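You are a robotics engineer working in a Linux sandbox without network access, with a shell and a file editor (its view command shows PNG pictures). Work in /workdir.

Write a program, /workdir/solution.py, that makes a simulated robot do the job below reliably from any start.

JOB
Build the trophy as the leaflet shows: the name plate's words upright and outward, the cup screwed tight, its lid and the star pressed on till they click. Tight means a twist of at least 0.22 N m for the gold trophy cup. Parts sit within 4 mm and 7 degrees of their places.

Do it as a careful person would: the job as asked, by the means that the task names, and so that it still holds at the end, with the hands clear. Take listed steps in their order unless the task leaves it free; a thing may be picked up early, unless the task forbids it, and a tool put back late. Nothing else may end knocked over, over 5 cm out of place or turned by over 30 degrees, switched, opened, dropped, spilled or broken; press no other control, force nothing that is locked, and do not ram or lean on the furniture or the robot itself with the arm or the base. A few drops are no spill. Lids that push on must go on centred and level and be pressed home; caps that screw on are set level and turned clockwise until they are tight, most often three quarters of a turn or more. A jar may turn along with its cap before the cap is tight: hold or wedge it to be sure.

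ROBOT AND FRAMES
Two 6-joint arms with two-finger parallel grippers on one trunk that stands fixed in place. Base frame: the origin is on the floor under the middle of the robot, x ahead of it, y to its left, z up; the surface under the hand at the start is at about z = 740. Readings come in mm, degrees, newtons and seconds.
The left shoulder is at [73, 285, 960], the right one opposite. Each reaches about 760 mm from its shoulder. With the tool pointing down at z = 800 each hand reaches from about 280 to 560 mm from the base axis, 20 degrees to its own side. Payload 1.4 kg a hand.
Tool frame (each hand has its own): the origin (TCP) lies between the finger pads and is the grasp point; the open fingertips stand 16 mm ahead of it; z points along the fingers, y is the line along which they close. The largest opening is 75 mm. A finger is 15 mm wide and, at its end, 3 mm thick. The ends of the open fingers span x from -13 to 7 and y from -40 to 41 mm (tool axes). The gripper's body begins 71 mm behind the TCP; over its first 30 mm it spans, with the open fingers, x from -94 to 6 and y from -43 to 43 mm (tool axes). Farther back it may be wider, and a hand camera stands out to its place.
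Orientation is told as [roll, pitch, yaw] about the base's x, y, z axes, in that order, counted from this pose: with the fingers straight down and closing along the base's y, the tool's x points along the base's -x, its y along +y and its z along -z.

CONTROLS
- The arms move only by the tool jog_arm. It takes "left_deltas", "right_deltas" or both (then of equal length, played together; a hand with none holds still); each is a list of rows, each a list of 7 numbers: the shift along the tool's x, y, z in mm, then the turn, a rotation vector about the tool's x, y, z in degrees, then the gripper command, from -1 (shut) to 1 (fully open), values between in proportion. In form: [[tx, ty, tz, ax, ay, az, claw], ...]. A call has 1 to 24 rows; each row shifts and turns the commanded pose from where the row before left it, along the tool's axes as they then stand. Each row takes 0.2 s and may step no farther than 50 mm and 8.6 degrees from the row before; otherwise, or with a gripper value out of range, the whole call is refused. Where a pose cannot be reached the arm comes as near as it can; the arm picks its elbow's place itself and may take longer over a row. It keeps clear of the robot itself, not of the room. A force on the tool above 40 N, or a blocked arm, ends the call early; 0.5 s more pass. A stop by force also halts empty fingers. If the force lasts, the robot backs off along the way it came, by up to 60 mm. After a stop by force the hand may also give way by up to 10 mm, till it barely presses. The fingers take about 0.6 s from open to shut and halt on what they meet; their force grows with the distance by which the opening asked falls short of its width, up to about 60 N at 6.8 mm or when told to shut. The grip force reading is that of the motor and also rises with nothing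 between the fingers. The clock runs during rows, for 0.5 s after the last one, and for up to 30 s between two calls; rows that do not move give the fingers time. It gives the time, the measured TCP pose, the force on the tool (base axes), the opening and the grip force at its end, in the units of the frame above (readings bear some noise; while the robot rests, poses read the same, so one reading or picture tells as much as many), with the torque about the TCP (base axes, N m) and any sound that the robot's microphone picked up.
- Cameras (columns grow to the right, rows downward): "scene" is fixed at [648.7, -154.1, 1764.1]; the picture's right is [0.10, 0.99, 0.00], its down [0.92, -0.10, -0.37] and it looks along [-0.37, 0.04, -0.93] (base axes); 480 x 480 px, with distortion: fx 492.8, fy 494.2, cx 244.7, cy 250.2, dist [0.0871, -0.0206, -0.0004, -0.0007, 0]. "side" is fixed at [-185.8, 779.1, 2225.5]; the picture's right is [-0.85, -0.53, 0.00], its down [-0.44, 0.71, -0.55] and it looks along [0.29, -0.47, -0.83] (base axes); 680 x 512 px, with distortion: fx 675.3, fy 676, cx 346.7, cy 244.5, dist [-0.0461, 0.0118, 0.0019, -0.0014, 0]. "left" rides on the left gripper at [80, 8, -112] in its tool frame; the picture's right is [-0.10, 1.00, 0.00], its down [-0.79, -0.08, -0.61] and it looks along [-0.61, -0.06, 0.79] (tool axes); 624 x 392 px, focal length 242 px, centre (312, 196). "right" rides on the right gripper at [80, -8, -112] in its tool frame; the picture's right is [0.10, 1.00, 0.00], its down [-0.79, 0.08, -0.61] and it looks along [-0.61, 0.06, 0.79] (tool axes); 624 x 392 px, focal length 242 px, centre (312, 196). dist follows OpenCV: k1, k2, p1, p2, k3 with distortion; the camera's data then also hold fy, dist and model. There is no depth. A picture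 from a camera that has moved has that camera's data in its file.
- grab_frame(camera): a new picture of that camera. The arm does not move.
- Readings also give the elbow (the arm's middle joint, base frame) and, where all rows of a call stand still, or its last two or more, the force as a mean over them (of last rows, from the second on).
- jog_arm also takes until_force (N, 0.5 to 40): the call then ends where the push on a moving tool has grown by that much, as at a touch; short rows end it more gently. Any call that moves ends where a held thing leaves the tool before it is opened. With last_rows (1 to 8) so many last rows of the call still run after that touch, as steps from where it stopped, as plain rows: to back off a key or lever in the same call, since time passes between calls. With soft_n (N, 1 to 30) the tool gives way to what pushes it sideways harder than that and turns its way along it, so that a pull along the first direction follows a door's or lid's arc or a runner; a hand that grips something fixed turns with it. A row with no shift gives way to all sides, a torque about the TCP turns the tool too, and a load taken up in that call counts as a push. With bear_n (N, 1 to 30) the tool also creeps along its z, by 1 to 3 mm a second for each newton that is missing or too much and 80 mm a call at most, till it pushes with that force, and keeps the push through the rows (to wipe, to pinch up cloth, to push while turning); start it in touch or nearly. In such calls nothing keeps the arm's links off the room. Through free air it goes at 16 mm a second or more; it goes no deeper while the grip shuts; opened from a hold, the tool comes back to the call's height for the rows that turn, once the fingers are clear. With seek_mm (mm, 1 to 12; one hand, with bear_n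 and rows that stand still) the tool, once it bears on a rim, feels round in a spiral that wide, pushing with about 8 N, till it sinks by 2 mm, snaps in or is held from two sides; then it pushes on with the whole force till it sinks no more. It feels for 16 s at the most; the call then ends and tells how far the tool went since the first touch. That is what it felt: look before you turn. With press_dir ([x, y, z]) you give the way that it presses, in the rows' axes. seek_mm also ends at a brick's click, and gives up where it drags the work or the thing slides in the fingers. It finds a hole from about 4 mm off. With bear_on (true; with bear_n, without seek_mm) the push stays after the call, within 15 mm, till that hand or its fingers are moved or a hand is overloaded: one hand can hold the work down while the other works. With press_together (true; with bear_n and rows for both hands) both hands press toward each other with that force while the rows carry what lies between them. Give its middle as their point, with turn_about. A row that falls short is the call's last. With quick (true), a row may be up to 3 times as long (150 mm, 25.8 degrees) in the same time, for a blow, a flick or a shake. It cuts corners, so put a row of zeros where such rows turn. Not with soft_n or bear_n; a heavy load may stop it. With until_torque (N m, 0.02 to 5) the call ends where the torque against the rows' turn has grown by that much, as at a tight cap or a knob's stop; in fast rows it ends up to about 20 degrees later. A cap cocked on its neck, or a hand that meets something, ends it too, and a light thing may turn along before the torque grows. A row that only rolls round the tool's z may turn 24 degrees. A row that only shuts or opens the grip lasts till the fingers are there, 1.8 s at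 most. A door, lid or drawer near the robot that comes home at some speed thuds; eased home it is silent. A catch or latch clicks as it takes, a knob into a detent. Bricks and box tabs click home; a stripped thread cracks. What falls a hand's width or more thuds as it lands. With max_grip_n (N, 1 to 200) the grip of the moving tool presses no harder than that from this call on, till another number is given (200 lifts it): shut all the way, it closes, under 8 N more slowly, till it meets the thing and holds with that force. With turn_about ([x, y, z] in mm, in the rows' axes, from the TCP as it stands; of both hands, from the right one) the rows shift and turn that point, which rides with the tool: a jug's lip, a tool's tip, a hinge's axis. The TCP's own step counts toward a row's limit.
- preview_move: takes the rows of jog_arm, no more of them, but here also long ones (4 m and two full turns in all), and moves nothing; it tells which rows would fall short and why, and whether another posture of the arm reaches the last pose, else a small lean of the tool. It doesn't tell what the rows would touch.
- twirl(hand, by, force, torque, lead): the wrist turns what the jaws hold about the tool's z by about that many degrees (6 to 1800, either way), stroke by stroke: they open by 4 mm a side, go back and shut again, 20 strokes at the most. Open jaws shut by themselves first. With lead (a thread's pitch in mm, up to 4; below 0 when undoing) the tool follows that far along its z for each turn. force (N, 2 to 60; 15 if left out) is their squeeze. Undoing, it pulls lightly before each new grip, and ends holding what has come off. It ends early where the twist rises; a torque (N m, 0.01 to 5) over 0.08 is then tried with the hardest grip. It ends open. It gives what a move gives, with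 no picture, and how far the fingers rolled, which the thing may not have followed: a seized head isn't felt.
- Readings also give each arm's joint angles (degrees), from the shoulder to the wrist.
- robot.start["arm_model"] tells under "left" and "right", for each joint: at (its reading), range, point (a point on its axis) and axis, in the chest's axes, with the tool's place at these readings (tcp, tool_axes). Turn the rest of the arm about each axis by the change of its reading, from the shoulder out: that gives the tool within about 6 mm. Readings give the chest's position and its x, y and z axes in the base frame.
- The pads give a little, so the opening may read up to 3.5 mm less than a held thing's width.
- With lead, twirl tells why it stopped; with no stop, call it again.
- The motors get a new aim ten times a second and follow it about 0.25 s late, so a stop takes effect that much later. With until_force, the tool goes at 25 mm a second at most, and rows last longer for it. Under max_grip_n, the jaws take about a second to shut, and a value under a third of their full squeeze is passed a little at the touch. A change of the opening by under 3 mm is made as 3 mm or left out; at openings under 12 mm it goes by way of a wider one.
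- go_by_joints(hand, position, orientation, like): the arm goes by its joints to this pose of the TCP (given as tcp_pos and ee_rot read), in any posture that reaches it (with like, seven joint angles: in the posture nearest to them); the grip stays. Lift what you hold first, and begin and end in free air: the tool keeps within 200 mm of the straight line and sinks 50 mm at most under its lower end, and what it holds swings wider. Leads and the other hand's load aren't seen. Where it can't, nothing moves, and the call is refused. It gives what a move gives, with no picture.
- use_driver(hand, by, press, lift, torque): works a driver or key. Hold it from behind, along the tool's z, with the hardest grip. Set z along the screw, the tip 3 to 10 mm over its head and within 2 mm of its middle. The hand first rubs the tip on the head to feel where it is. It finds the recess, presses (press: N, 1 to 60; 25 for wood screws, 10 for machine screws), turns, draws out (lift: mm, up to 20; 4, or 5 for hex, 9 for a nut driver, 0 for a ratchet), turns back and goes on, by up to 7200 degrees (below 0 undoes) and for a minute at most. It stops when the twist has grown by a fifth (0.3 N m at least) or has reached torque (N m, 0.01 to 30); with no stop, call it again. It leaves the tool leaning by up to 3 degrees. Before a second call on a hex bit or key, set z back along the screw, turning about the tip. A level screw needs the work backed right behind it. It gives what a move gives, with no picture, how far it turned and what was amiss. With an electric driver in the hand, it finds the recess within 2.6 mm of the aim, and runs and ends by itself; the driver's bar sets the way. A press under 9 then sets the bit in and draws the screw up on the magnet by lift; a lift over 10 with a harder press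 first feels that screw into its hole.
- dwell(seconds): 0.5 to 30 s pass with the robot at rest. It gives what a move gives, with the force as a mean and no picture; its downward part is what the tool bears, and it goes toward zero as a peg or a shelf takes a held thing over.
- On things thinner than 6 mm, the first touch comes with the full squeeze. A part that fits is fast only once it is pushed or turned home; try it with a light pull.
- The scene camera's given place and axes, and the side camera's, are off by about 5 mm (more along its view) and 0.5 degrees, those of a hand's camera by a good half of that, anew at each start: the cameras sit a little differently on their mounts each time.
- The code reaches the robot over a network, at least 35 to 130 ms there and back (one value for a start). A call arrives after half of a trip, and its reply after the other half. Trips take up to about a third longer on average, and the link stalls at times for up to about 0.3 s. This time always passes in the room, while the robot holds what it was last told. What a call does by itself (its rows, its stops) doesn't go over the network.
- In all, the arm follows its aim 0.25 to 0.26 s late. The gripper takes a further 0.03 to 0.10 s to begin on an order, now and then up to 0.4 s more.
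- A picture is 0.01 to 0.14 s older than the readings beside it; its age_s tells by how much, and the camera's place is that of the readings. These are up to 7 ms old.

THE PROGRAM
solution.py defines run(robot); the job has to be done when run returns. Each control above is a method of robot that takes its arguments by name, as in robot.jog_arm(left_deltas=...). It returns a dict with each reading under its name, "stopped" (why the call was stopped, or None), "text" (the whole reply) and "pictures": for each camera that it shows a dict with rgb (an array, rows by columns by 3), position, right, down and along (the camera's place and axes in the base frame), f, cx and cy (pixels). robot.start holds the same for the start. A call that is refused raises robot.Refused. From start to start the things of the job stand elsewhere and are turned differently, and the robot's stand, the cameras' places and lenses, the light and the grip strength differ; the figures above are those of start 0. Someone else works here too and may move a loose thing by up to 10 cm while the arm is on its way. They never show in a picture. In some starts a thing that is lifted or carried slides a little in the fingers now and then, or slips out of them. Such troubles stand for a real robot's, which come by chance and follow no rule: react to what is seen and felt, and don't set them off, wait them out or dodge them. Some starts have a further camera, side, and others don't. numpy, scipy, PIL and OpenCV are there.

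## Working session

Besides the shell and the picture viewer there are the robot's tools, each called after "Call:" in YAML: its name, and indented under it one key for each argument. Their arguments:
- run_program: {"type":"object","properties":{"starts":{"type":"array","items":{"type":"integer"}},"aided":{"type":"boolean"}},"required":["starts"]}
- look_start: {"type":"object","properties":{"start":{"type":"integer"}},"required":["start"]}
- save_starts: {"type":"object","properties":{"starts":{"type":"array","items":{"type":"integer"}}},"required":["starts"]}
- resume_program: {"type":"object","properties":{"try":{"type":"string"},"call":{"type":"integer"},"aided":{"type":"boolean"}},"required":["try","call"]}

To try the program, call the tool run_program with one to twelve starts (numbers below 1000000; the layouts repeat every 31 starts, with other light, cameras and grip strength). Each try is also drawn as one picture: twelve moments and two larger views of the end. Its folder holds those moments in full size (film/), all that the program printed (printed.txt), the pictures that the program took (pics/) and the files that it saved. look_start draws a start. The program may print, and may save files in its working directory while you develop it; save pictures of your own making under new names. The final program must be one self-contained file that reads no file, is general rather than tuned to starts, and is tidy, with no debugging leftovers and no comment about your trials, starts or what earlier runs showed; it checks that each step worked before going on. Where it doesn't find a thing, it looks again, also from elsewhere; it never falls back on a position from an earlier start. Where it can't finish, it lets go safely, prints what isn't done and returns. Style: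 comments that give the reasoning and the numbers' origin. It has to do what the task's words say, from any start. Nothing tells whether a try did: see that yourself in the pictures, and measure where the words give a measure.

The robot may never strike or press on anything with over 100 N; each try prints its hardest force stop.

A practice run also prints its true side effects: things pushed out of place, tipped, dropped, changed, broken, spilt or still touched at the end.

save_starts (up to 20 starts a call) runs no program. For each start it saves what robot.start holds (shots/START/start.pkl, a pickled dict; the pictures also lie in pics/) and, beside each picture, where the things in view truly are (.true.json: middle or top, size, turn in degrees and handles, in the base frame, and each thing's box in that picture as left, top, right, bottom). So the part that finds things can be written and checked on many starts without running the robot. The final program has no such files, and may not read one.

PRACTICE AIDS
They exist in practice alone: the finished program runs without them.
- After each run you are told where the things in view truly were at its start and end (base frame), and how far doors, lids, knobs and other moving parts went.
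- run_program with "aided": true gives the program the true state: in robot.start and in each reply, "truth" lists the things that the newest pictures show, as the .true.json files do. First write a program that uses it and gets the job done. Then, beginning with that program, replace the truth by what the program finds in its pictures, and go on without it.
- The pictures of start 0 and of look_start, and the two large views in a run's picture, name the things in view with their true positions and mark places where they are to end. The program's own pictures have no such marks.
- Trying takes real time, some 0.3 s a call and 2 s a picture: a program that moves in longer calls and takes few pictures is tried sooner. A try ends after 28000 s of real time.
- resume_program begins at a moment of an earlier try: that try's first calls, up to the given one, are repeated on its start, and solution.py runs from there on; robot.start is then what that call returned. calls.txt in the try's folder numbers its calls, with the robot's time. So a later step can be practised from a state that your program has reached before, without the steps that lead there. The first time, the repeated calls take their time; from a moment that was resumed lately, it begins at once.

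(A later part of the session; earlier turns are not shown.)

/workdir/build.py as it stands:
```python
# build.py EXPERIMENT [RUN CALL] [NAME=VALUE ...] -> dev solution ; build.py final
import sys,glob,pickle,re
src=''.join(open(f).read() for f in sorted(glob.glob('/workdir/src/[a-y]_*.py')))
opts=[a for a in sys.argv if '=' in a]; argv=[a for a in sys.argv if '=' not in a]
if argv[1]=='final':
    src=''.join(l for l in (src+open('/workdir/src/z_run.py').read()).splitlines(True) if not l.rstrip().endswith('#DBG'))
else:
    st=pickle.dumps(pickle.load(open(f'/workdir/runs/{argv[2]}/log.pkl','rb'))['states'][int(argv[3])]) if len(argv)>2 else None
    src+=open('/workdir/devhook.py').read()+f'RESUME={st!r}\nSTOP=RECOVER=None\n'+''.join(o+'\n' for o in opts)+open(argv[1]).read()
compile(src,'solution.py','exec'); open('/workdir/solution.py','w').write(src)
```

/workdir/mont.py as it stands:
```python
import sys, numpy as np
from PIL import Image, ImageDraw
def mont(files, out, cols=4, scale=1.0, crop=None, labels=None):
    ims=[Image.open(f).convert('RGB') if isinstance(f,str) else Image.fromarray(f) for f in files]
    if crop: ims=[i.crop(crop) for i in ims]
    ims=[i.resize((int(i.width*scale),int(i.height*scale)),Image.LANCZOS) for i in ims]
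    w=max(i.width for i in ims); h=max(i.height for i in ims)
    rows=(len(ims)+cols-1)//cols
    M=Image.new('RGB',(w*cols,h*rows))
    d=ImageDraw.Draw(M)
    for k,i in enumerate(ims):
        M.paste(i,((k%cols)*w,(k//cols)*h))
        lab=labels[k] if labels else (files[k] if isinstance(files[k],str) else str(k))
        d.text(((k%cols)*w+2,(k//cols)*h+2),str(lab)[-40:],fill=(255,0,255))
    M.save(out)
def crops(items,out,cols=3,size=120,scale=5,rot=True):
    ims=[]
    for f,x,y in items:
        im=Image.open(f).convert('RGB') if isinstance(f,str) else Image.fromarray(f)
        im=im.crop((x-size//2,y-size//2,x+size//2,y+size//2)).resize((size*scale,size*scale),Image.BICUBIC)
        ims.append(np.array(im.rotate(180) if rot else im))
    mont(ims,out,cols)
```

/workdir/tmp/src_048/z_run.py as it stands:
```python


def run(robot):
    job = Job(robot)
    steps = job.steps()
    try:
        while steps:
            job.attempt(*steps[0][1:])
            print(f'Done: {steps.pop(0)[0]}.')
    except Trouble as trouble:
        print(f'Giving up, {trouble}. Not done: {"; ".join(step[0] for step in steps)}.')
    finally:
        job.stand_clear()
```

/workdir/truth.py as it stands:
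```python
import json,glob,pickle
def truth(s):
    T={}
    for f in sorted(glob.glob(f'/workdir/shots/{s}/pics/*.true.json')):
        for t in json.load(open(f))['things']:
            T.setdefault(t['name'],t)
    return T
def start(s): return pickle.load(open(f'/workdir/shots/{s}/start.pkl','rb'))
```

```bash
cd /workdir; sed -n 1,250p src/j_job.py
```

```text
# ---------------------------------------------------------------------------------------------
# The job.
# ---------------------------------------------------------------------------------------------

CUP_TURNING = Grip(54, 2, 55.2, 60, 20, np.arange(0, -360, -10), [0])


def crowding(arm, tools, opening, other, other_tool, other_opening):
    """How awkwardly near to the other hand each of these tool poses brings a hand's body."""
    own, theirs = (S[S[:, 3] > 0] for S in (hand_spheres(arm.side, opening), hand_spheres(other.side, other_opening)))
    gap = np.array([(cdist(carry(tool, own[:, :3]), carry(other_tool, theirs[:, :3])) - own[:, 3:] - theirs[:, 3]).min() for tool in tools])
    return np.where(gap > 25, (np.maximum(70 - gap, 0) / 15) ** 2, np.inf)


class Job(Handler):
    def near_arm(self):
        return min(self.arms, key=self.radius)

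    def radius(self, arm):
        return norm((place(self.poses['base']) - shoulder(arm.side))[:2])

    def site_prices(self, spots):
        """How ill each spot suits the building: cup, lid and star need an upright tool high over it."""
        prices = []
        for arm in self.arms:
            radius = norm((spots - shoulder(arm.side))[:, :2], axis=1)
            far = sum(norm((place(T) - shoulder(arm.side))[:2]) > 570 for name, T in self.poses.items() if name in ROUND)
            prices.append(((radius - 285) / 35) ** 2 + 0.7 * far)
        return np.min(prices, 0)

    def plate_plan(self):
        return self.plan('plate', self.poses['base'][None] @ SEATS['plate'], rises=(0, 45), skip=('base',))

    def site_for_plate(self):
        """A pose for the base in which the plate can be brought to its holder, if possible on a good site."""
        here = self.poses['base']
        spots, spare = self.free_spots('base', 66)
        # Should the base be shifted while one hand holds the plate, the other has to be able to reach it.
        farthest = np.max([norm((spots - shoulder(arm.side))[:, :2], axis=1) for arm in self.arms], 0)
        prices = np.minimum(self.site_prices(spots), 12) + (np.maximum(90 - spare, 0) / 30) ** 2 + \
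            np.minimum((np.maximum(farthest - 520, 0) / 25) ** 2, 20)
        try:
            for patience in range(20):
                self.note('base', None)
                wish = self.plan('plate', all_ways(spots, SEATS['plate']), np.repeat(prices, len(ANY_WAY)), (0, 45))
                if wish is None:
                    break
                site = wish.target @ inverse(SEATS['plate'])
                self.note('base', site)
                fitting = self.plate_plan()
                self.note('base', here)
                moving = self.plan('base', site @ turn(Z, ANY_WAY))
                if fitting and moving and fitting.cost < wish.cost + 2 and moving.cost < 4 + patience:
                    return site
                prices[norm(spots - place(site), axis=1) < 70] += 5
        finally:
            self.note('base', here)
        return None

    def turn_base_for_plate(self):
        """Moves and turns the base, unless the plate can easily be put in as it stands."""
        plan = self.plate_plan()
        if plan and plan.cost < (8 if plan.arm.held else 5 + plan.grip.price) and norm(place(plan.target) - shoulder(plan.arm.side)) < 560:
            return
        site = self.site_for_plate()
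        for _ in range(0 if site is None else 2):
            self.move('base', site @ turn(Z, ANY_WAY), 30 * (ANY_WAY > 0))
            if norm(rotvec(site @ inverse(self.poses['base']))) < 10:
                break

    def ensure_site(self):
        """Moves the base, while its rod is still bare, to where an arm can finish the trophy."""
        for _ in range(3):
            if 220 < self.radius(self.near_arm()) < 345:
                return
            spots, spare = self.free_spots('base', 66)
            prices = self.site_prices(spots) + (np.maximum(70 - spare, 0) / 30) ** 2
            self.move('base', all_ways(spots), np.repeat(prices, len(ANY_WAY)))

    # --- Feeling a part in ---------------------------------------------------------------------

    def lead(self, arm, *poses, pace=2):
        """Leads the held part through these poses; where it can't follow, it presses with 0.5 N a mm."""
        arm.line(*(pose @ inverse(arm.hold) for pose in poses), pace=pace, free=False)

    def present(self, arm, pose):
        """Brings the held part's underside as exactly as can be to that pose, in free air."""
        arm.settle(pose @ inverse(arm.hold), place(arm.hold))

    def slot_plate(self, arm, seat, side):
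        """Feeds the plate into its slot, first the lower corner on that side. Tells whether it went in.

        The slot has well under a mm of play, but its back is the block's face, which stands from
        18 mm (the rails' tops) to 25 mm over the seat: each corner in turn is leant on that.
        """
        corner = np.array([31.0 * side, 1, 0])

        def pose(out, back, up, dip, lead):
            return seat @ shift(side * out, back, up) @ about(corner, turn(Z, side * lead) @ turn(Y, side * dip) @ turn(X, 1.5))

        def reached():
            return (carry(inverse(seat) @ arm.pose @ arm.hold, corner) - corner) * [side, 1, 1]

        def back_out():
            self.lead(arm, pose(-2.5, min(reached()[1], 0) - 1, 28, 3, 0), pace=4)
            return False

        for _ in range(3):
            self.present(arm, pose(-2.5, -4, 22, 6, 2))
            if 20.3 < reached()[2] < 23.5:
                break
        print('    before', reached())  #DBG
        self.lead(arm, pose(-2.5, 2.5, 22, 6, 2))
        face = reached()[1]
        print('    leant', reached(), arm.force)  #DBG
        if abs(face) > 3.3:
            return back_out()
        # Down the face, then along it till the corner meets the end of the slot.
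        self.lead(arm, pose(-2.5, face + 1.5, 21, 6, 2), pose(-2.5, face + 1.5, 14.5, 6, 2), pose(5, face + 1.5, 14.5, 6, 2))
        end = reached()[0]
        print('    corner', reached(), arm.force)  #DBG
        if end > 3.5 or reached()[2] > 16.3:
            return back_out()
        self.lead(arm, pose(end + 1, face + 1, 14.5, 6, 2), pose(end + 1, face + 1, 14.5, 6, -2), pose(end, face + 1, 8, 2, -1.5))
        print('    both', reached(), arm.force)  #DBG
        if place(inverse(seat) @ arm.pose @ arm.hold)[2] > 13.5:
            return back_out()
        self.lead(arm, seat @ shift(*reached()[:2] * [side, 1], 0), pace=3)
        print('    home', reached(), arm.force)  #DBG
        return reached()[2] < 4 or back_out()

    def insert_plate(self):
        self.turn_base_for_plate()
        mark('base')  #DBG
        plan = self.plate_plan()
        if plan is None:
            raise Trouble('there is no way to bring the plate to its holder')
        arm = plan.arm
        self.fetch('plate', plan)
        self.travel(arm, shift(45 * Z) @ self.poses['base'] @ SEATS['plate'] @ inverse(arm.hold))
        mark('hover')  #DBG
        for side in (1, -1) * 3:
            self.present(arm, self.locate(arm, 'base') @ SEATS['plate'] @ shift(0, -5, 30))
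            seat = self.locate(arm, 'base') @ SEATS['plate']
            if self.plate_plan() is None:
                raise Trouble('the plate has shifted in the fingers')
            if self.slot_plate(arm, seat, side):
                return self.release(arm, SEATS['plate'])
        raise Trouble('the plate does not go into its holder')

    def release(self, arm, seat):
        """Lets go of the held part on the trophy, and checks that it has come to that seat, if need be from all sides."""
        name, self.lost_at = arm.held, place(self.poses['base'] @ seat)
        top = max(self.top('base'), carry(arm.pose @ arm.hold, MODELS[name].points)[:, 2].max())
        self.let_go(arm, top)
        self.room.posts[name] = [(*self.lost_at[:2], 30, top)]
        views = itertools.chain([self.observe(arm)], self.circle_round(arm, self.lost_at))
        if not any(self.seated(view, name, seat) for view in views):
            raise Trouble(f'the {name} is not seen on its seat')
        self.build(name, seat)

    def find_hole(self, arm, entry):
        """Taps the held part down lightly here and there round the entry pose, till it sinks in.

        Returns the pose at which it entered. The holes have about 1 mm of play, and the arm lands
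        about as far from its aim; so each tap goes where the odds are best after the misses so far.
        """
        def offset():
            return place(arm.pose @ arm.hold) - place(entry)

        def tap(aim, level):
            self.present(arm, shift(*aim, level + 4.5) @ entry)
            before = offset()
            self.lead(arm, shift(*aim, level - 4.5) @ entry, pace=2.5)
            print('    tap', aim, before, offset(), arm.force)  #DBG
            return before, offset()

        # A first tap beside the hole tells the height at which the part is stopped.
        aim = 5 * arm.pose[:2, 1]
        touch = tap(aim, 0)[1]
        level, drift = touch[2] - 0.5, 0.4 * (touch[:2] - aim)
        # A picture errs mostly along its line of sight, so that height also tells where the hole is;
        # what is left is mostly within 1.5 mm, but at times 4 mm.
        sight = place(entry) - place(arm.rig.camera(arm.q))
        grid = np.moveaxis(np.mgrid[-6:6.01:0.25, -6:6.01:0.25], 0, -1)
        odds = (1 + (norm(grid - 0.6 * level * sight[:2] / sight[2], axis=2) / 1.5) ** 2) ** -2
        for _ in range(32):
            aim = grid[np.unravel_index(cv2.GaussianBlur(odds, (0, 0), 3).argmax(), odds.shape)] - drift
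            before, touch = tap(aim, level)
            middle = (before + touch)[:2] / 2
            if touch[2] < level - 1.3:
                self.lead(arm, shift(*middle, level - 7) @ entry)
                print('    deeper', offset(), arm.force)  #DBG
                if offset()[2] < level - 3:
                    return shift(*middle, level) @ entry
            level += 0.4 * (touch[2] - level)
            drift += 0.3 * (touch[:2] - aim - drift)
            for spot in (middle, touch[:2]):
                odds *= 1 - 0.65 * np.exp(-norm(grid - spot, axis=2) ** 2)
        arm.unsure = True
        raise Trouble(f'the {arm.held} does not go in')

    def lower(self, arm, entry, way):
        """Leads the held part that far down from the entry pose, in stages, so that nothing is forced."""
        def depth():
            return (place(entry) - place(arm.pose @ arm.hold))[2]

        def sinks(stage, aside):
            goal = min(depth() + stage, way)
            self.lead(arm, shift(aside - (goal + 1) * Z) @ entry, pace=stage / 3)
            print('    lower', aside[:2], goal, place(arm.pose @ arm.hold) - place(entry), arm.force)  #DBG
            return depth() > goal - 2 - stage / 5

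        # Parts tend to catch 15 to 21 mm under the rod's tip; they are then lifted and tried a little aside.
        for aside in np.vstack([np.zeros(3), circle(1.2, 0, 4), circle(2, 0, 6), circle(3, 0, 6)]):
            if aside.any():
                self.lead(arm, shift(aside + (2 - depth()) * Z) @ entry)
            while sinks(6, aside):
                if depth() > min(way - 3.2, 26):
                    while depth() < way - 5.2 and sinks(16, np.zeros(3)):
                        pass
                    return
        raise Trouble(f'the {arm.held} is caught on the way down')

    def bring(self, name, height, lean, spins=ANY_WAY):
        """Fetches a part, by way of a nearer spot if need be, and holds it over the trophy."""
        for relays in range(5):
            # Farther out than 430 mm an arm stops too unsurely to find a hole.
            near = self.near_arm()
            grasps = self.grasps(name, [arm for arm in self.arms if arm is near or self.radius(arm) < 430], GRIPS[name][:1])
            entries = self.poses['base'] @ shift(height * Z) @ turn(Z, np.array(spins))
            plan = self.plan(name, entries, rises=(0, 25, -10), skip=('base', 'rod'), lean=lean, grasps=grasps)
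            # An awkward posture is also a less well measured one, so a second handling pays.
            if plan and (plan.cost < 4 or relays or plan.arm.held):
                break
            if name == 'star' and not near.held:
                self.pass_star(near)
            else:
                self.relay(name, near)
        else:
            raise Trouble(f'the {name} cannot be brought to the trophy')
        arm = plan.arm
        print('  bring', name, arm.name, round(plan.cost, 1), round(angle(plan.tool[:3, 2], -Z)), round(self.radius(arm)))  #DBG
        self.fetch(name, plan)
        self.travel(arm, shift(25 * Z) @ plan.target @ inverse(arm.hold))
        entry = inverse(self.poses['base']) @ plan.target
        self.present(arm, shift(10 * Z) @ self.over(arm, entry))
        return arm, self.over(arm, entry)
```

```bash
cd /workdir; sed -n 251,480p src/j_job.py
```

```text
    def over(self, arm, entry):
        """A pose given in the base's frame, placed by a fresh picture of the trophy."""
        point = carry(self.locate(arm, 'base'), place(entry))
        return at(point, self.poses['base'] @ entry)

    def relay(self, name, arm):
        """Moves a part to where that arm has it at hand."""
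        spots, spare = self.free_spots(name, 32)
        self.lay(name, spots, ((norm((spots - shoulder(arm.side))[:, :2], axis=1) - 400) / 50) ** 2 + (np.maximum(80 - spare, 0) / 20) ** 2)

    def thread(self, name):
        arm, entry = self.bring(name, ROD_TIP, 25)
        mark('over ' + name)  #DBG
        if name == 'column':
            # It is wide enough to go over the rod unaided, but has to find the dish, whose rim is 8 mm high.
            rim = SEATS[name][2, 3] + 8
            self.lead(arm, shift((rim + 10 - ROD_TIP) * Z) @ entry, pace=8)
            entry, way = self.find_hole(arm, at(carry(self.locate(arm, 'base'), rim * Z), entry)), 8
        else:
            # Down the rod to the seat, or till the rod's tip is 8 mm from the palm.
            entry = self.find_hole(arm, entry)
            tool = entry @ inverse(arm.hold)
            way = min(ROD_TIP - SEATS[name][2, 3], (carry(inverse(tool), place(entry))[2] + 63) / -tool[2, 2])
        self.lower(arm, entry, way)
        self.release(arm, SEATS[name])

    # --- The cup, its lid and the star ---------------------------------------------------------

    def place_cup(self):
        arm, entry = self.bring('cup', ROD_TIP, 25)
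        mark('over cup')  #DBG
        self.find_hole(arm, entry)
        self.release(arm, self.seat('cup'))

    def best_stroke(self):
        """The arm, and the tool's poses in the cup's frame, for the longest clockwise turn up to 180 degrees."""
        cup = self.poses['base'] @ self.built['cup']
        tools = CUP_TURNING.tools_for(cup)
        best = (-np.inf,)
        for arm in self.arms:
            cost = self.strain(arm, [tools, shift(3 * Z) @ tools], 75, ('base', 'rod'))
            for first, length in itertools.product(range(36), range(5, 20)):
                span = (first + np.arange(length)) % 36
                best = max(best, ((3 - cost[span]).sum(), arm, inverse(cup) @ tools[span]), key=lambda option: option[0])
        if len(best) == 1:
            raise Trouble('the cup is out of reach for turning')
        return best[1:]

    def screw_cup(self):
        """Turns the cup, stroke by stroke, till the twist is well over 0.22 N m.

        The base would turn along at 0.15 N m, so the hand bears down on it meanwhile. It then slips
        at about 0.5 N m, which also keeps the thread from being forced.
        """
        arm, tools = self.best_stroke()
        self.park(arm.other)
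        arm.open(75)
        self.travel(arm, backed(self.poses['base'] @ self.built['cup'] @ tools[0], self.top('base')))
        twists, turned, press, base = [], 0, 12, self.poses['base']
        while turned < 360 * (THREAD + 3):
            cup = self.take_cup(arm, at(place(self.locate(arm, 'base')), base), tools[0])
            for first in range(0, len(tools) - 1, 3):
                arm.push = -press * Z
                arm.line(*cup @ tools[first:first + 4], pace=12, free=False)
                turned += 10 * len(tools[first + 1:first + 4])
                twists.append(arm.read('torque')[2])
                rise = min(twists[-2:]) - np.median(twists[:12])
                press = 18 if rise > 0.08 or turned > 360 * (THREAD - 1) else press
                print('    twist', turned, twists[-1], round((arm.command - arm.motors)[5], 1), arm.force, place(arm.pose) - place(cup @ tools[min(first + 3, len(tools) - 1)]))  #DBG
                if rise > 0.3:
                    break
            arm.press(0)
            arm.open(75)
            self.built['cup'] = shift(max(THREAD - turned / 360, 0) * Z) @ SEATS['cup']
            if rise > 0.3:
                return self.let_go(arm, self.top('base'))
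            arm.line(*cup @ tools[::-1], pace=15)
        raise Trouble('the cup does not come tight')

    def press_home(self, arm, name):
        """Bears down harder and harder till the click is heard."""
        for newtons in range(10, 56, 5):
            if 'snap' not in arm.heard:
                arm.press(newtons)
                print('    press', newtons, arm.force, place(arm.pose), arm.heard)  #DBG
        arm.press(0)
        if 'snap' not in arm.heard:
            raise Trouble(f'the {name} does not click')
        self.clicked.add(name)

    def fit_lid(self):
        self.face_arm(self.near_arm())
        arm, entry = self.bring('lid', SEATS['lid'][2, 3] + 6, 15)
        mark('over lid')  #DBG
        arm.heard = ''
        self.find_hole(arm, entry)
        self.press_home(arm, 'lid')
        self.release(arm, SEATS['lid'])

    def face_arm(self, arm):
        """Turns the trophy by its cup, clockwise, till the plate faces the arm or away from it."""
        for _ in range(4):
            self.read_heading(arm)
            base = self.poses['base']
            degrees = (heading(base[:3, 1]) - heading(place(base) - shoulder(arm.side)) + 30) % 180 - 30
            if degrees < 30:
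                return
            turner, tools = self.best_stroke()
            spare = max(len(tools) - round(degrees / 10) - 1, 0)
            tools = tools[spare // 2:len(tools) - (spare + 1) // 2]
            self.park(turner.other)
            if turner.held:
                self.put_away(turner)
            turner.open(75)
            self.travel(turner, backed(base @ self.built['cup'] @ tools[0], self.top('base')))
            cup = self.take_cup(turner, self.locate(turner, 'base'), tools[0])
            turner.line(*cup @ tools, pace=8, free=False)
            self.let_go(turner, self.top('base'))
        raise Trouble('the trophy does not turn')

    def take_cup(self, arm, base, tool):
        """Shuts the jaws on the cup's rim. Returns the cup's pose, at the height at which the hand has come to rest."""
        cup = base @ self.built['cup']
        arm.settle(cup @ tool)
        if abs(arm.shut(CUP_TURNING.squeeze) - CUP_TURNING.width + 1) > 3:
            raise Trouble('the fingers did not close on the cup as they should')
        return shift((arm.pose - cup @ tool)[2, 3] * Z) @ cup

    def pass_star(self, taker):
        """Gets the star into the taker's hand.

        It lies flat and can only be taken across its flat, but has to be put in along its axis. So
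        the other hand picks it up by its lower points and holds it out.
        """
        giver, (grip, holding) = taker.other, GRIPS['star'][:2]
        spots = np.mgrid[280:461:60, -120:121:80, 900:1061:80].reshape(3, -1).T
        wrists = (turn(X, np.arange(-60, 61, 20))[:, None] @ turn(Z, np.arange(-90, 91, 30))).reshape(-1, 4, 4)
        tools = (np.array([facing(taker.side, spot, np.arange(10, 91, 20)) for spot in spots])[..., None, :, :] @ wrists).reshape(-1, 4, 4)
        prices = self.strain(taker, [tools, tools @ shift(-70 * Z)], 60, ()) + (np.degrees(np.arccos(-tools[:, 2, 2])) / 25) ** 2
        meetings, prices = tools[prices < 30] @ inverse(grip.tools[0]), prices[prices < 30]
        for _ in range(3):
            grasps = [(giver, holding, tools, taking + crowding(giver, tools, holding.width, taker, grip.tools[0], 60))
                      for _, _, tools, taking in self.grasps('star', [giver], [holding]) if len(tools) and taking.min() < 4]
            plan = self.plan('star', meetings, prices, (0,), lean=120, grasps=grasps)
            if plan:
                break
            self.relay('star', giver)
        else:
            raise Trouble('the star cannot be held out')
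        print('  pass', round(plan.cost, 1), place(plan.target), giver.rig.joints(plan.target @ plan.tool), taker.rig.joints(plan.target @ grip.tools[0]))  #DBG
        self.fetch('star', plan)
        mark('fetched')  #DBG
        self.travel(giver, plan.target @ inverse(giver.hold))
        self.observe(giver)
        taker.open(60)
        star = giver.pose @ giver.hold
        self.lost_at = place(star)
        self.travel(taker, star @ grip.tools[0] @ shift(-70 * Z))
        mark('met')  #DBG
        for back in (35, 12):
            star = self.sight_held_out(taker, star)
            taker.settle(star @ grip.tools[0] @ shift(-back * Z), tries=2)
        taker.line(star @ grip.tools[0], pace=4)
        self.close_on(taker, 'star', grip, star, star @ grip.tools[0])
        giver.open(giver.opening + 12)
        self.withdraw(giver, giver.pose @ shift(-60 * Z))
        self.park(giver)
        giver.open(75)
        self.observe(taker)

    def sight_held_out(self, taker, guess):
        """The pose of the star in the other hand, from a picture of the taker's camera."""
        view, giver = taker.look(), taker.other
        hand = fingers(giver.opening, 1).moved(guess @ inverse(giver.hold))
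        fit = view.fit(MODELS['star'], guess, (4, 4, 4, 2, 2, 2), 14, hand)
        print('    held out', round(fit.support, 2), place(inverse(guess) @ fit.pose), rotvec(inverse(guess) @ fit.pose))  #DBG
        if fit.support < 0.45:
            giver.unsure = True
            raise Trouble('the star is not seen in the other hand')
        return fit.pose

    def fit_star(self):
        self.face_arm(self.near_arm())
        arm, entry = self.bring('star', SEATS['star'][2, 3] + 8, 34, [0, 180])
        mark('over star')  #DBG
        arm.heard = ''
        entry = self.find_hole(arm, entry)
        self.press_home(arm, 'star')
        self.release(arm, at(place(SEATS['star']), inverse(self.poses['base']) @ entry))

    def attempt(self, part, step, *arguments):
        """Does a step; after a mishap it takes stock and, unless its part is in place by then, begins again."""
        for tries in range(8):
            try:
                if tries and self.poses:
                    self.recover()
                if part not in self.built:
                    step(*arguments)
                return
            except (Trouble, self.link.robot.Refused) as trouble:
                print(f'Mishap: {trouble}.')
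                print(' ' + '>'.join(f.name for f in traceback.extract_tb(sys.exc_info()[2])[1:])); tr(self, *TT); mark('mishap')  #DBG
        raise Trouble('too many mishaps')

    def steps(self):
        """What the leaflet asks, in its order: (what is then done, the part that it adds, the step, its arguments)."""
        return [('kit found', None, self.survey),
                ('name plate put in', 'plate', self.insert_plate),
                ('base within reach', None, self.ensure_site),
                *((f'{name} put on', name, self.thread, name) for name in ('drum', 'dish', 'column', 'top', 'stem')),
                ('cup put on', 'cup', self.place_cup),
                ('cup screwed tight', None, self.screw_cup),
                ('lid pressed on', 'lid', self.fit_lid),
                ('star pressed on', 'star', self.fit_star)]

    def stand_clear(self):
        """Sets down whatever is still held, and takes both hands away."""
        for arm in self.arms:
            for action in (self.retreat, lambda arm: arm.held and self.put_away(arm), self.park):
                try:
                    action(arm)
                except (Trouble, self.link.robot.Refused) as trouble:
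                    print(f'Mishap: {trouble}.')
```

```bash
cd /workdir; python build.py final; wc solution.py; python -m pyflakes solution.py 2>&1 | head; cat devhook.py; cat summ.py; cat sh.py
```

```text
  2157  14054 112675 solution.py
python3.13: No module named pyflakes


import sys, pickle, time, traceback
np.set_printoptions(precision=2,suppress=True,linewidth=170)
TN={'trophy base':'base','parts stand':'stand','white marble drum':'drum','gold column dish':'dish','blue column':'column','silver column top':'top','gold cup stem':'stem','gold trophy cup':'cup','gold cup lid':'lid','red star':'star','silver name plate':'plate'}
TT={}; LOG=[]; CALLS=[0]; B=[None]
class Spy:
    def __init__(s,robot): s.robot=robot; s.start=robot.start; s.Refused=robot.Refused; s.note(robot.start)
    def note(s,r):
        for t in r.get('truth') or []: TT[TN.get(t['name'],t['name'])]=t
    def __getattr__(s,k):
        def f(**kw):
            CALLS[0]+=1; r=getattr(s.robot,k)(**kw); s.note(r)
            if k=='grab_frame':
                b=B[0]; arm=next((a for a in b.arms if a.name==kw['camera']),None)
                LOG.append(dict(call=CALLS[0],cam=kw['camera'],g=r,r=b.link.reply,q=arm.q if arm else None,held=arm.held if arm else None,hold=arm.hold if arm else None,poses=dict(b.poses),built=dict(b.built)))
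            elif k!='preview_move':
                ex=[l for l in r['text'].split('\n') if l and 'joints allow a turn' not in l and not l.startswith(('left_','right_','chest','clock','stopped: None','stops'))]
                if ex: print('   call',CALLS[0],ex)
            return r
        return f
def compare(poses):
    A=[];Bb=[];N=[]
    for k,t in TT.items():
        if k in poses:
            m=MODELS['stand' if k=='rack' else k].middle; A.append(carry(poses[k],m)[:2]); Bb.append(t['centre'][:2]); N.append((k,t))
    if len(A)<2: return
    A=np.array(A);Bb=np.array(Bb); a,b=A-A.mean(0),Bb-Bb.mean(0); th=np.degrees(np.arctan2((a[:,0]*b[:,1]-a[:,1]*b[:,0]).sum(),(a*b).sum())); e=a@turn(Z,th)[:2,:2].T-b
    print('  frame',A.mean(0)-Bb.mean(0),round(th,2),'scale',round(100*(norm(a)/norm(b)-1),2),'missing',set(KIT)-set(poses)-{'rack'},' '.join(f"{k}:{norm(x):.1f}"+(f"/{wrap(heading(poses[k][:3,0])+th-t['yaw']):.0f}" if k in SYMMETRY else '') for (k,t),x in zip(N,e)))
def state(b):
    return dict(poses=dict(b.poses),built=dict(b.built),clicked=set(b.clicked),lost=b.lost_at,maps=(b.room.walls,b.room.boards,b.room.table),arms=[{k:v for k,v in a.__dict__.items() if k not in('link','rig','other','grip')}|dict(errors=a.rig.errors,mount=a.rig.mount,gi=GRIPS[a.held].index(a.grip) if a.held else None) for a in b.arms],TT=dict(TT),call=CALLS[0])
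def restore(b,st):
    b.built=st['built'] if isinstance(st['built'],dict) else {n:SEATS[n] for n in st['built']}; b.room.walls,b.room.boards,b.room.table=st['maps']; TT.update(st['TT']); CALLS[0]=st['call']; b.clicked=st.get('clicked',set()); b.lost_at=st.get('lost',b.lost_at)
    for a,d in zip(b.arms,st['arms']):
        d=dict(d); a.rig.errors=d.pop('errors'); a.rig.mount=d.pop('mount'); gi=d.pop('gi',0); a.__dict__.update(d); a.grip=GRIPS[a.held][gi] if a.held else None
    for n,p in st['poses'].items(): b.note(n,p)
STATES={}
MOVES=[]
_follow=Arm.follow
def _traced(a,path,free=True,rest=1):
    q0,b0=a.q,a.bias.copy()
    try: _follow(a,path,free,rest)
    finally: MOVES.append(dict(call=CALLS[0],arm=a.name,q0=q0,path=np.array(path),free=free,bias=b0,cmd=a.command.copy(),trim=a.push.copy(),q=a.q,motors=a.motors,err=place(a.pose)-place(a.rig.tool(np.array(path[-1]))),F=a.force,held=a.held,who=traceback.extract_stack()[-2].name))
Arm.follow=_traced
_print=print; DBG=open('dbg.txt','w')
def print(*a,**k):
    _print(f'[{CALLS[0]}]',*a,file=DBG,flush=True)
    if not str(a[0]).startswith((' ','--','Mishap','A view')): _print(*a,**k)
def mark(tag): STATES[CALLS[0]]=pickle.loads(pickle.dumps(state(B[0]))); print(f'-- {tag} call {CALLS[0]} clock {B[0].link.reply["clock"]} cpu {time.process_time():.0f}')
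def run(robot):
    spy=Spy(robot); b=B[0]=(Job if 'Job' in globals() else Bench)(spy)
    try:
        if RESUME: restore(b,pickle.loads(RESUME))
        experiment(b)
    except Exception: print(' '+traceback.format_exc()); print('>'.join(f.name for f in traceback.extract_tb(sys.exc_info()[2])[1:]),repr(sys.exc_info()[1]))
    finally:
        pickle.dump(dict(log=LOG,moves=MOVES,states=STATES,end=state(b)),open('log.pkl','wb'))
def tr(b,*names):
    if not TT: return
    b.link.robot.grab_frame(camera='scene')
    print('  truth',' | '.join(f"{n} {TT[n]['centre']} y{TT[n]['yaw']:.0f} t{TT[n].get('tilt')}" for n in names if n in TT))
import sys,glob,re
for d in sorted(sum((glob.glob(f'/workdir/runs/{p}_start*') for p in sys.argv[1:]),[]),key=lambda d:(d.split('_start')[0],int(d.split('start')[1]))):
    L=open(d+'/dbg.txt').read().split('\n'); out=[]; taps=low=0
    for l in L:
        m=re.match(r'\[(\d+)\] (.*)',l)
        if not m: continue
        c,t=m.groups(); w=t.split()
        if not w: continue
        if w[0]=='tap': taps+=1
        elif w[0]=='lower' and not re.match(r'\s*lower \[-?0\. +-?0\.\]',t): low+=1
        elif w[0]=='move': out.append(f'mv-{w[1]}{w[2][0]}')
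        elif w[0]=='before': taps+=1
        elif w[0]=='Mishap:': out.append(f'\n   !{c} {t[8:90]}')
        elif t.startswith('A view'): out.append('noview')
        elif w[0]=='--' and w[1] not in('over','base','hover','fetched','righted','mishap'):
            out.append(f"{w[1] if w[1]!='cup' or w[2]!='screwed' else 'screw'}@{c}"+(f'/{taps}t' if taps else '')+(f'/{low}w' if low else '')); taps=low=0
        elif 'ALL DONE' in t or 'Error' in t or 'Giving' in t: out.append(t[:150])
    print(d.split('/')[-1],' '.join(out))
# sh.py RUN FROM TO [regex to keep] : compact debug listing
import sys,re
run,a,b=sys.argv[1],int(sys.argv[2]),int(sys.argv[3]); pat=sys.argv[4] if len(sys.argv)>4 else '.'; part=sys.argv[5].split(',') if len(sys.argv)>5 else []
for l in open(f'/workdir/runs/{run}/dbg.txt'):
    m=re.match(r'\[(\d+)\] (.*)',l)
    if not m or not a<=int(m[1])<=b or re.match(r'\s*(call \d|-- mishap)',m[2]): continue
    t=m[2].strip()
    if t.startswith('truth'):
        t=' '.join(p.strip() for p in t[6:].split('|') if p.split()[0] in part)
        if not t: continue
        t='truth '+t.replace('.0','')
    elif not re.search(pat,t): continue
    t=re.sub(r'(-?\d+\.\d{3,})',lambda k:f'{float(k[1]):.1f}',t); t=re.sub(r'\[([-\d. e+]+)\]',lambda k:'['+' '.join(f'{float(x):.1f}'.rstrip('0').rstrip('.').replace('-0','0') if abs(float(x))<.05 else f'{float(x):.1f}'.rstrip('0').rstrip('.') for x in k[1].split())+']',t)
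    print(m[1],re.sub(' +',' ',t).replace('the commanded pose is now the measured one','')[:170])
```

Call:
run_program:
  starts: [27,28]

```text
start 27: the program ran to its end; ended at 1282 s after 730 calls; force stops 0; side effects: none; picture: runs/053_start27/film.png
truly, at the start (base frame, mm): trophy base middle [433.0, -155.0, 824.0], turned 10.0 degrees; silver name plate middle [610.0, 102.0, 763.0], turned -69.0 degrees; white marble drum middle [495.0, 13.0, 749.0], turned 94.0 degrees; gold column dish middle [571.0, -337.0, 746.0], turned -9.0 degrees; blue column middle [528.0, 127.0, 775.0], turned -143.0 degrees; silver column top middle [438.0, -399.0, 748.0], turned -147.0 degrees; gold cup stem middle [540.0, 248.0, 754.0], turned -47.0 degrees; gold trophy cup middle [565.0, -95.0, 769.0], turned -162.0 degrees; gold cup lid middle [624.0, -229.0, 755.0], turned -148.0 degrees; red star middle [663.0, -103.0, 746.0], turned -80.0 degrees; parts stand middle [620.0, 79.0, 747.0], turned -69.0 degrees
truly, at the end (base frame, mm): trophy base middle [370.0, -144.0, 824.0], turned 117.0 degrees; silver name plate middle [410.0, -124.0, 764.0], turned 117.0 degrees; white marble drum middle [368.0, -145.0, 779.0], turned 0.0 degrees; gold column dish middle [368.0, -145.0, 794.0], turned -46.0 degrees; blue column middle [368.0, -145.0, 827.0], turned 63.0 degrees; silver column top middle [368.0, -145.0, 864.0], turned 156.0 degrees; gold cup stem middle [368.0, -145.0, 885.0], turned 133.0 degrees; gold trophy cup middle [368.0, -146.0, 928.0], turned -108.0 degrees; gold cup lid middle [368.0, -146.0, 966.0], turned -132.0 degrees; red star middle [368.0, -146.0, 998.0], turned -61.0 degrees
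Done: kit found.
Done: name plate put in.
Done: base within reach.
Done: drum put on.
Done: dish put on.
Done: column put on.
Done: top put on.
Done: stem put on.
Done: cup put on.
Done: cup screwed tight.
Done: lid pressed on.
Done: star pressed on.

start 28: the program ran to its end; ended at 1530 s after 898 calls; force stops 0; side effects: none; picture: runs/053_start28/film.png
truly, at the start (base frame, mm): trophy base middle [315.0, -37.0, 824.0], turned 121.0 degrees; silver name plate middle [422.0, 302.0, 763.0], turned -94.0 degrees; white marble drum middle [324.0, 248.0, 749.0], turned -131.0 degrees; gold column dish middle [438.0, -2.0, 746.0], turned 20.0 degrees; blue column middle [517.0, -40.0, 775.0], turned -9.0 degrees; silver column top middle [281.0, -193.0, 748.0], turned -50.0 degrees; gold cup stem middle [229.0, 289.0, 754.0], turned -172.0 degrees; gold trophy cup middle [516.0, -236.0, 769.0], turned 80.0 degrees; gold cup lid middle [326.0, -282.0, 755.0], turned 169.0 degrees; red star middle [388.0, -157.0, 746.0], turned -100.0 degrees; parts stand middle [420.0, 277.0, 747.0], turned -94.0 degrees
truly, at the end (base frame, mm): trophy base middle [257.0, 57.0, 824.0], turned 42.0 degrees; silver name plate middle [287.0, 24.0, 764.0], turned 42.0 degrees; white marble drum middle [255.0, 59.0, 779.0], turned 45.0 degrees; gold column dish middle [255.0, 59.0, 794.0], turned -152.0 degrees; blue column middle [255.0, 60.0, 827.0], turned 175.0 degrees; silver column top middle [255.0, 59.0, 864.0], turned 168.0 degrees; gold cup stem middle [255.0, 59.0, 885.0], turned 42.0 degrees; gold trophy cup middle [255.0, 59.0, 928.0], turned 144.0 degrees; gold cup lid middle [255.0, 59.0, 967.0], turned -164.0 degrees; red star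 middle [255.0, 59.0, 998.0], turned -138.0 degrees; parts stand middle [419.0, 279.0, 747.0], turned -94.0 degrees
Done: kit found.
Done: name plate put in.
Done: base within reach.
Done: drum put on.
Done: dish put on.
Mishap: the column does not go in.
Done: column put on.
Done: top put on.
Done: stem put on.
Done: cup put on.
Done: cup screwed tight.
Mishap: there is no way to move the lid.
Done: lid pressed on.
Done: star pressed on.
```

```bash
cd /workdir; cp solution.py tmp/fallback_053.py; cp -r src tmp/src_053; ls runs | tail -5; cat lab.py; cat x9.py
```

```text
051_start7
051_start9
052_start13
053_start27
053_start28
import pickle,sys,glob,time,os
for f in sorted(glob.glob('/workdir/src/[a-y]_*.py')): exec(compile(open(f).read(),f,'exec'))
from mont import mont,crops
from truth import truth,start
np.set_printoptions(precision=2,suppress=True,linewidth=170)
PAL=np.array([[0,90,0],[200,200,200],[255,200,0],[255,0,0],[0,0,255],[0,0,0]],np.uint8)
def tcp(r,h): return shift(r[h+'_tcp_pos'])@twist(Rotation.from_euler('xyz',r[h+'_ee_rot'],degrees=True).as_rotvec(degrees=True))@DOWN
def overlay(view,items,scale=3,crop=None,gamma=.8):
    im=cv2.resize((255*(view.rgb/255)**gamma).astype(np.uint8),None,fx=scale,fy=scale,interpolation=cv2.INTER_CUBIC)
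    for model,T in items:
        E=view.contour(model,T,view.cover)
        if not len(E): continue
        for u,w in zip((view.pixels(carry(T,E[:,:3]))+.5)*scale-.5,E[:,6]):
            x,y=int(round(u[0])),int(round(u[1])); im[max(y-(scale>3),0):y+1,max(x-(scale>3),0):x+1]=(255,0,255) if w>.6 else (0,255,255)
    if crop is not None:
        x,y,r=crop; x=np.clip(x,0,view.size[0]); y=np.clip(y,0,view.size[1]); im=np.pad(im,((r*scale,)*2,(r*scale,)*2,(0,0)))[int(y)*scale:(int(y)+2*r)*scale,int(x)*scale:(int(x)+2*r)*scale]
    return np.ascontiguousarray(im)
def load(run): return pickle.load(open(f'/workdir/runs/{run}/log.pkl','rb'))
SIDE={'left':1,'right':-1}
TN={'trophy base':'base','parts stand':'rack','white marble drum':'drum','gold column dish':'dish','blue column':'column','silver column top':'top','gold cup stem':'stem','gold trophy cup':'cup','gold cup lid':'lid','red star':'star','silver name plate':'plate'}
def logview(e,rig=None,hue=None):
    h=e['hand']; v=View(e['g']['pictures'][h],hue); v.reading=solve_joints(SIDE[h],tcp(e['r'],h)); v.opening=e['r'][h+'_opening']; v.pose=tcp(e['r'],h)@MOUNTS[SIDE[h]]
    if rig is not None:
        v.pose=rig.camera(v.reading); v.cover=(fingers(v.opening,1)+PALM).moved(v.pose@inverse(rig.mount)); v.paint(v.cover,v.labels,colour=UNSEEN)
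    return v
def compare(poses,T):
    A=[];B=[];N=[]
    for n,t in T.items():
        if TN.get(n) in poses:
            k=TN[n]; m=MODELS['stand' if k=='rack' else k].middle; A.append(carry(poses[k],m)[:2]); B.append(t['centre'][:2]); N.append((k,t))
    A=np.array(A);B=np.array(B); a,b=A-A.mean(0),B-B.mean(0); th=np.degrees(np.arctan2((a[:,0]*b[:,1]-a[:,1]*b[:,0]).sum(),(a*b).sum())); e=a@turn(Z,th)[:2,:2].T-b
    print('  frame',A.mean(0)-B.mean(0),round(th,2),'missing',set(KIT)-set(poses),' '.join(f"{k}:{norm(x):.1f}"+(f"/{wrap(heading(poses[k][:3,0])+th-t['yaw']):.0f}" if k in SYMMETRY else '') for (k,t),x in zip(N,e)))
def offline(D,pick):
    L=[e for e in D['log'] if e['hand'] in SIDE]; sv={}; sc=View(D['start']['pictures']['scene']); marks=sc.on_level(small_blobs(sc),TABLE+12)
    for h in SIDE:
        es=pick([e for e in L if e['hand']==h]); rig=Rig(SIDE[h]); vs=[logview(e) for e in es]; hue=np.median([v.table_hue for v in vs],0); rig.hue=hue
        rig.measure_mount(vs[:5]); sv[rig]=[logview(e,rig,hue) for e in es]; align_roughly(rig,sv[rig],marks); print(h,len(es),len(marks),place(rig.mount),rig.errors)
    t=time.time(); poses=identify([v.posed(rig.camera(v.reading)) for rig in sv for v in sv[rig]],KIT); print('identify',time.time()-t)
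    T={t['name']:t for t in D['start']['truth']}
    for e in D['log']: T.update({t['name']:t for t in e['g']['truth']})
    compare(poses,T); t=time.time(); pics=calibrate(sv,poses); print('calibrate',time.time()-t,sum(len(p[2]) for p in pics)); compare(poses,T)
    for rig in sv: print(rig.errors)
    return sv,poses,pics
def getcal(s):
    cal,poses=pickle.load(open(f'/workdir/tmp/cal{s}.pkl','rb')); rigs={}
    for s,e,m,hue in cal: r=Rig(s); r.errors[:len(e)]=e; r.mount,r.hue=m,hue; rigs[s]=r
    return rigs,poses
class FakeRobot:
    class Refused(Exception): pass
    def __init__(s,start): s.start=start
def fake(s):
    """Job with true poses for layout s, both arms parked, table = generous"""
    b=Job(FakeRobot(start(s))); T={TN[k]:v for k,v in truth(s).items() if k in TN}
    for k,t in T.items():
        if k=='plate': continue
        P=shift(*t['centre'][:2],TABLE)@turn(Z,t['yaw'])
        b.enter({k:P@STAR_LYING if k=='star' else P})
    for a in b.arms:
        H=facing(a.side, polar(a.side, 22*a.side, 270, 1070), 25); a.link.reply=dict(a.link.reply); b.link.reply[a.name+'_tcp_pos']=place(H); b.link.reply[a.name+'_ee_rot']=Rotation.from_matrix((H@inverse(DOWN))[:3,:3]).as_euler('xyz',degrees=True)
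    st=start(s); vs=[View(st['pictures']['scene'])]*2
    b.room.chart(vs)
    return b,T
def saved(run,call=None):
    D=load(run); st=D['states'][call] if call else D['end']; s=int(run.split('start')[1]); b=Job(FakeRobot(start(s%31)))
    b.built=st['built'] if isinstance(st['built'],dict) else {n:SEATS[n] for n in st['built']}; b.room.walls,b.room.boards,b.room.table=st['maps']
    for a,d in zip(b.arms,st['arms']):
        d=dict(d); a.rig.errors=d.pop('errors'); a.rig.mount=d.pop('mount'); gi=d.pop('gi',0); a.__dict__.update(d); a.grip=GRIPS[a.held][gi] if a.held else None
        H=chain(a.side,a.command)[0]; b.link.reply=dict(b.link.reply); b.link.reply[a.name+'_tcp_pos']=place(H); b.link.reply[a.name+'_ee_rot']=Rotation.from_matrix((H@inverse(DOWN))[:3,:3]).as_euler('xyz',degrees=True)
    for n,p in st['poses'].items(): b.note(n,p)
    return b,D
def chartim(b,k=3):
    r=b.room; im=np.zeros((110,180,3),np.uint8); im[...,1]=np.clip(r.table*.5+80*(r.table>0),0,255); im[...,0]=200*(r.walls<0); im[...,2]=255*(r.boards<0)
    im=cv2.resize(im,None,fx=k,fy=k,interpolation=cv2.INTER_NEAREST)
    for n,ps in r.posts.items():
        for x,y,rad,top in ps: cv2.circle(im,(int((y+905)/10*k),int((x+5)/10*k)),int(rad/10*k),(255,255,255),1)
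    for s in (1,-1): cv2.circle(im,(int((300*s+905)/10*k),6*k),30*k,(128,128,128),1)
    return im[:90*k,10*k:170*k].copy()
def lview(b,e):
    """View of a log entry, posed by the run's final calibration"""
    arm=next(a for a in b.arms if a.name==e['cam']); v=View(e['g']['pictures'][e['cam']],arm.table_hue); v.reading=e['q']; v.pose=arm.rig.camera(e['q'])
    v.cover=(fingers(e['r'][arm.name+'_opening'],1)+PALM).moved(v.pose@inverse(arm.rig.mount)); v.paint(v.cover,v.labels,colour=UNSEEN); v.tool=v.pose@inverse(arm.rig.mount); v.arm=arm
    return v
def hands(D): return [e for e in D['log'] if e['cam']!='scene']
def experiment(b):
    line=Arm.line
    def spy(a,*g,**k):
        line(a,*g,**k)
        if CALLS[0]>RESUME_AT+100: tr(b,'base','cup'); print('   hand',place(a.pose),a.pose[:3,2],a.q)
    Arm.line=spy
    b.screw_cup(); tr(b,'base','cup')
```

```bash
cd /workdir; python summ.py 051; cat tmp/w16.py; ls runs/053_start28; grep -c . runs/053_start28/calls.txt
```

```text
051_start7 kit@55 mv-baser 
   !69 the right arm stopped: stopped in row 11 (right hand): the held thing left the too mv-baser 
   !109 the right arm stopped: stopped in row 11 (right hand): the held thing left the too mv-baser name@191/1t mv-druml drum@247/2t dish@284/2t column@317/3t 
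   !332 the right arm stopped: stopped in row 20 (right hand): the held thing left the too top@388/2t stem@422/2t mv-cupl cup@478/4t screw@635 lid@695/2t mv-starr 
   !705 there is no clear way for the right arm. mv-starr 
   !738 there is no clear way for the right arm. mv-starr 
   !768 there is no clear way for the right arm. mv-starr 
   !798 there is no clear way for the right arm. mv-starr 
   !828 there is no clear way for the right arm. mv-starr 
   !858 there is no clear way for the right arm. mv-starr 
   !888 there is no clear way for the right arm. mv-starr 
   !918 there is no clear way for the right arm.
051_start9 kit@55 mv-basel name@106/1t mv-baser drum@165/3t dish@205/2t mv-columnl column@261/3t top@307/6t stem@344/3t cup@374/2t screw@515 mv-lidr lid@608/2t met@638 star@676/2t ALL DONE
051_start12 kit@55 mv-baser 
   !111 the plate has shifted in the fingers. 
   !128 there is no way to bring the plate to its holder. 
   !140 there is no way to bring the plate to its holder. 
   !152 there is no way to bring the plate to its holder. 
   !164 there is no way to bring the plate to its holder. 
   !176 there is no way to bring the plate to its holder. 
   !188 there is no way to bring the plate to its holder. 
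   !200 there is no way to bring the plate to its holder. 
   !202 there is no way to move the plate.
051_start13 kit@55 mv-basel 
   !93 the base is not where it was. name@125/1t mv-baser mv-druml drum@206/2t dish@241/2t mv-columnl column@321/10t top@359/2t stem@395/2t cup@429/3t 
   !576 the base is not where it was. noview noview screw@714 
   !719 the cup is out of reach for turning. 
   !733 the cup is out of reach for turning. 
   !748 the cup is out of reach for turning. 
   !763 the cup is out of reach for turning. 
   !778 the cup is out of reach for turning. 
   !793 the cup is out of reach for turning. 
   !808 the cup is out of reach for turning. 
   !823 the cup is out of reach for turning.
051_start15 kit@55 mv-baser name@105/1t mv-druml drum@166/4t/3w dish@202/2t column@256/10t mv-topr 
   !272 the right arm cannot reach that far. 
   !291 there is no way to move the top. 
   !303 there is no way to move the top. 
   !313 there is no way to move the top. 
   !323 there is no way to move the top. 
   !333 there is no way to move the top. 
   !343 there is no way to move the top. 
   !353 there is no way to move the top. 
   !358 there is no way to move the top.
051_start16 kit@55 mv-basel mv-basel name@133/1t mv-druml drum@203/2t/4w mv-dishr dish@265/2t column@308/4t mv-topr top@369/2t stem@403/2t mv-cupr cup@455/2t screw@611 lid@679/2t mv-starl met@733 star@778/4t ALL DONE
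051_start17 kit@55 mv-basel name@107/1t drum@145/2t dish@186/2t column@220/3t top@270/6t stem@300/2t cup@333/3t screw@474 lid@545/2t met@576 star@616/3t ALL DONE
051_start21 kit@55 name@84/1t mv-baser mv-druml drum@196/11t dish@243/4t column@286/5t top@319/2t stem@353/2t cup@408/9t screw@566 lid@630/2t mv-starr met@681 star@721/3t ALL DONE
051_start25 kit@55 mv-basel 
   !70 the left arm stopped: stopped in row 24 (left hand): the held thing left the tool; mv-basel name@135/1t mv-baser mv-druml drum@217/2t dish@254/2t mv-columnl 
   !258 the column is not where it was. mv-columnl column@327/2t top@361/2t mv-steml stem@415/2t cup@452/4t screw@610 mv-lidr lid@693/2t met@721 star@758/2t ALL DONE
051_start26 kit@55 mv-baser mv-basel name@131/1t mv-baser mv-drumr 
   !190 the right arm stopped: stopped in row 6 (right hand): the held thing left the tool drum@247/2t dish@283/2t mv-columnl 
   !297 the left arm stopped: stopped in row 13 (left hand): the held thing left the tool; 
   !344 not to be found: column. 
   !386 not to be found: column. mv-columnl 
   !421 the column is not where it was. mv-columnl 
   !442 the column is not where it was. mv-columnl 
   !463 the column is not where it was. mv-columnl 
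   !484 the column is not where it was. mv-columnl 
   !505 the column is not where it was.
import glob,re
n=0
for d in sorted(glob.glob('/workdir/runs/0[45]*_start*')):
    try: L=open(d+'/dbg.txt').read().split('\n')
    except: continue
    full=any('kit found' in l for l in L); n+=full
    part=None; out=[]
    for i,l in enumerate(L):
        m=re.match(r'\[(\d+)\]\s+shut (\w+)',l)
        if m: part=m[2]; c0=int(m[1])
        if 'Mishap' in l and 'held thing left' in l:
            t=next((x for x in L[i:i+4] if 'truth' in x),'')
            t=' '.join(p.strip() for p in t.split('truth')[-1].split('|') if p.split() and p.split()[0]==part)
            out.append(f"{l.split()[0]}+{int(l.split()[0][1:-1])-c0} {t or part}".replace('.0',''))
    if out: print(d.split('/')[-1],full,' ; '.join(out))
print(n)
calls.txt
film
film.png
pics
printed.txt
solution.py
898
```

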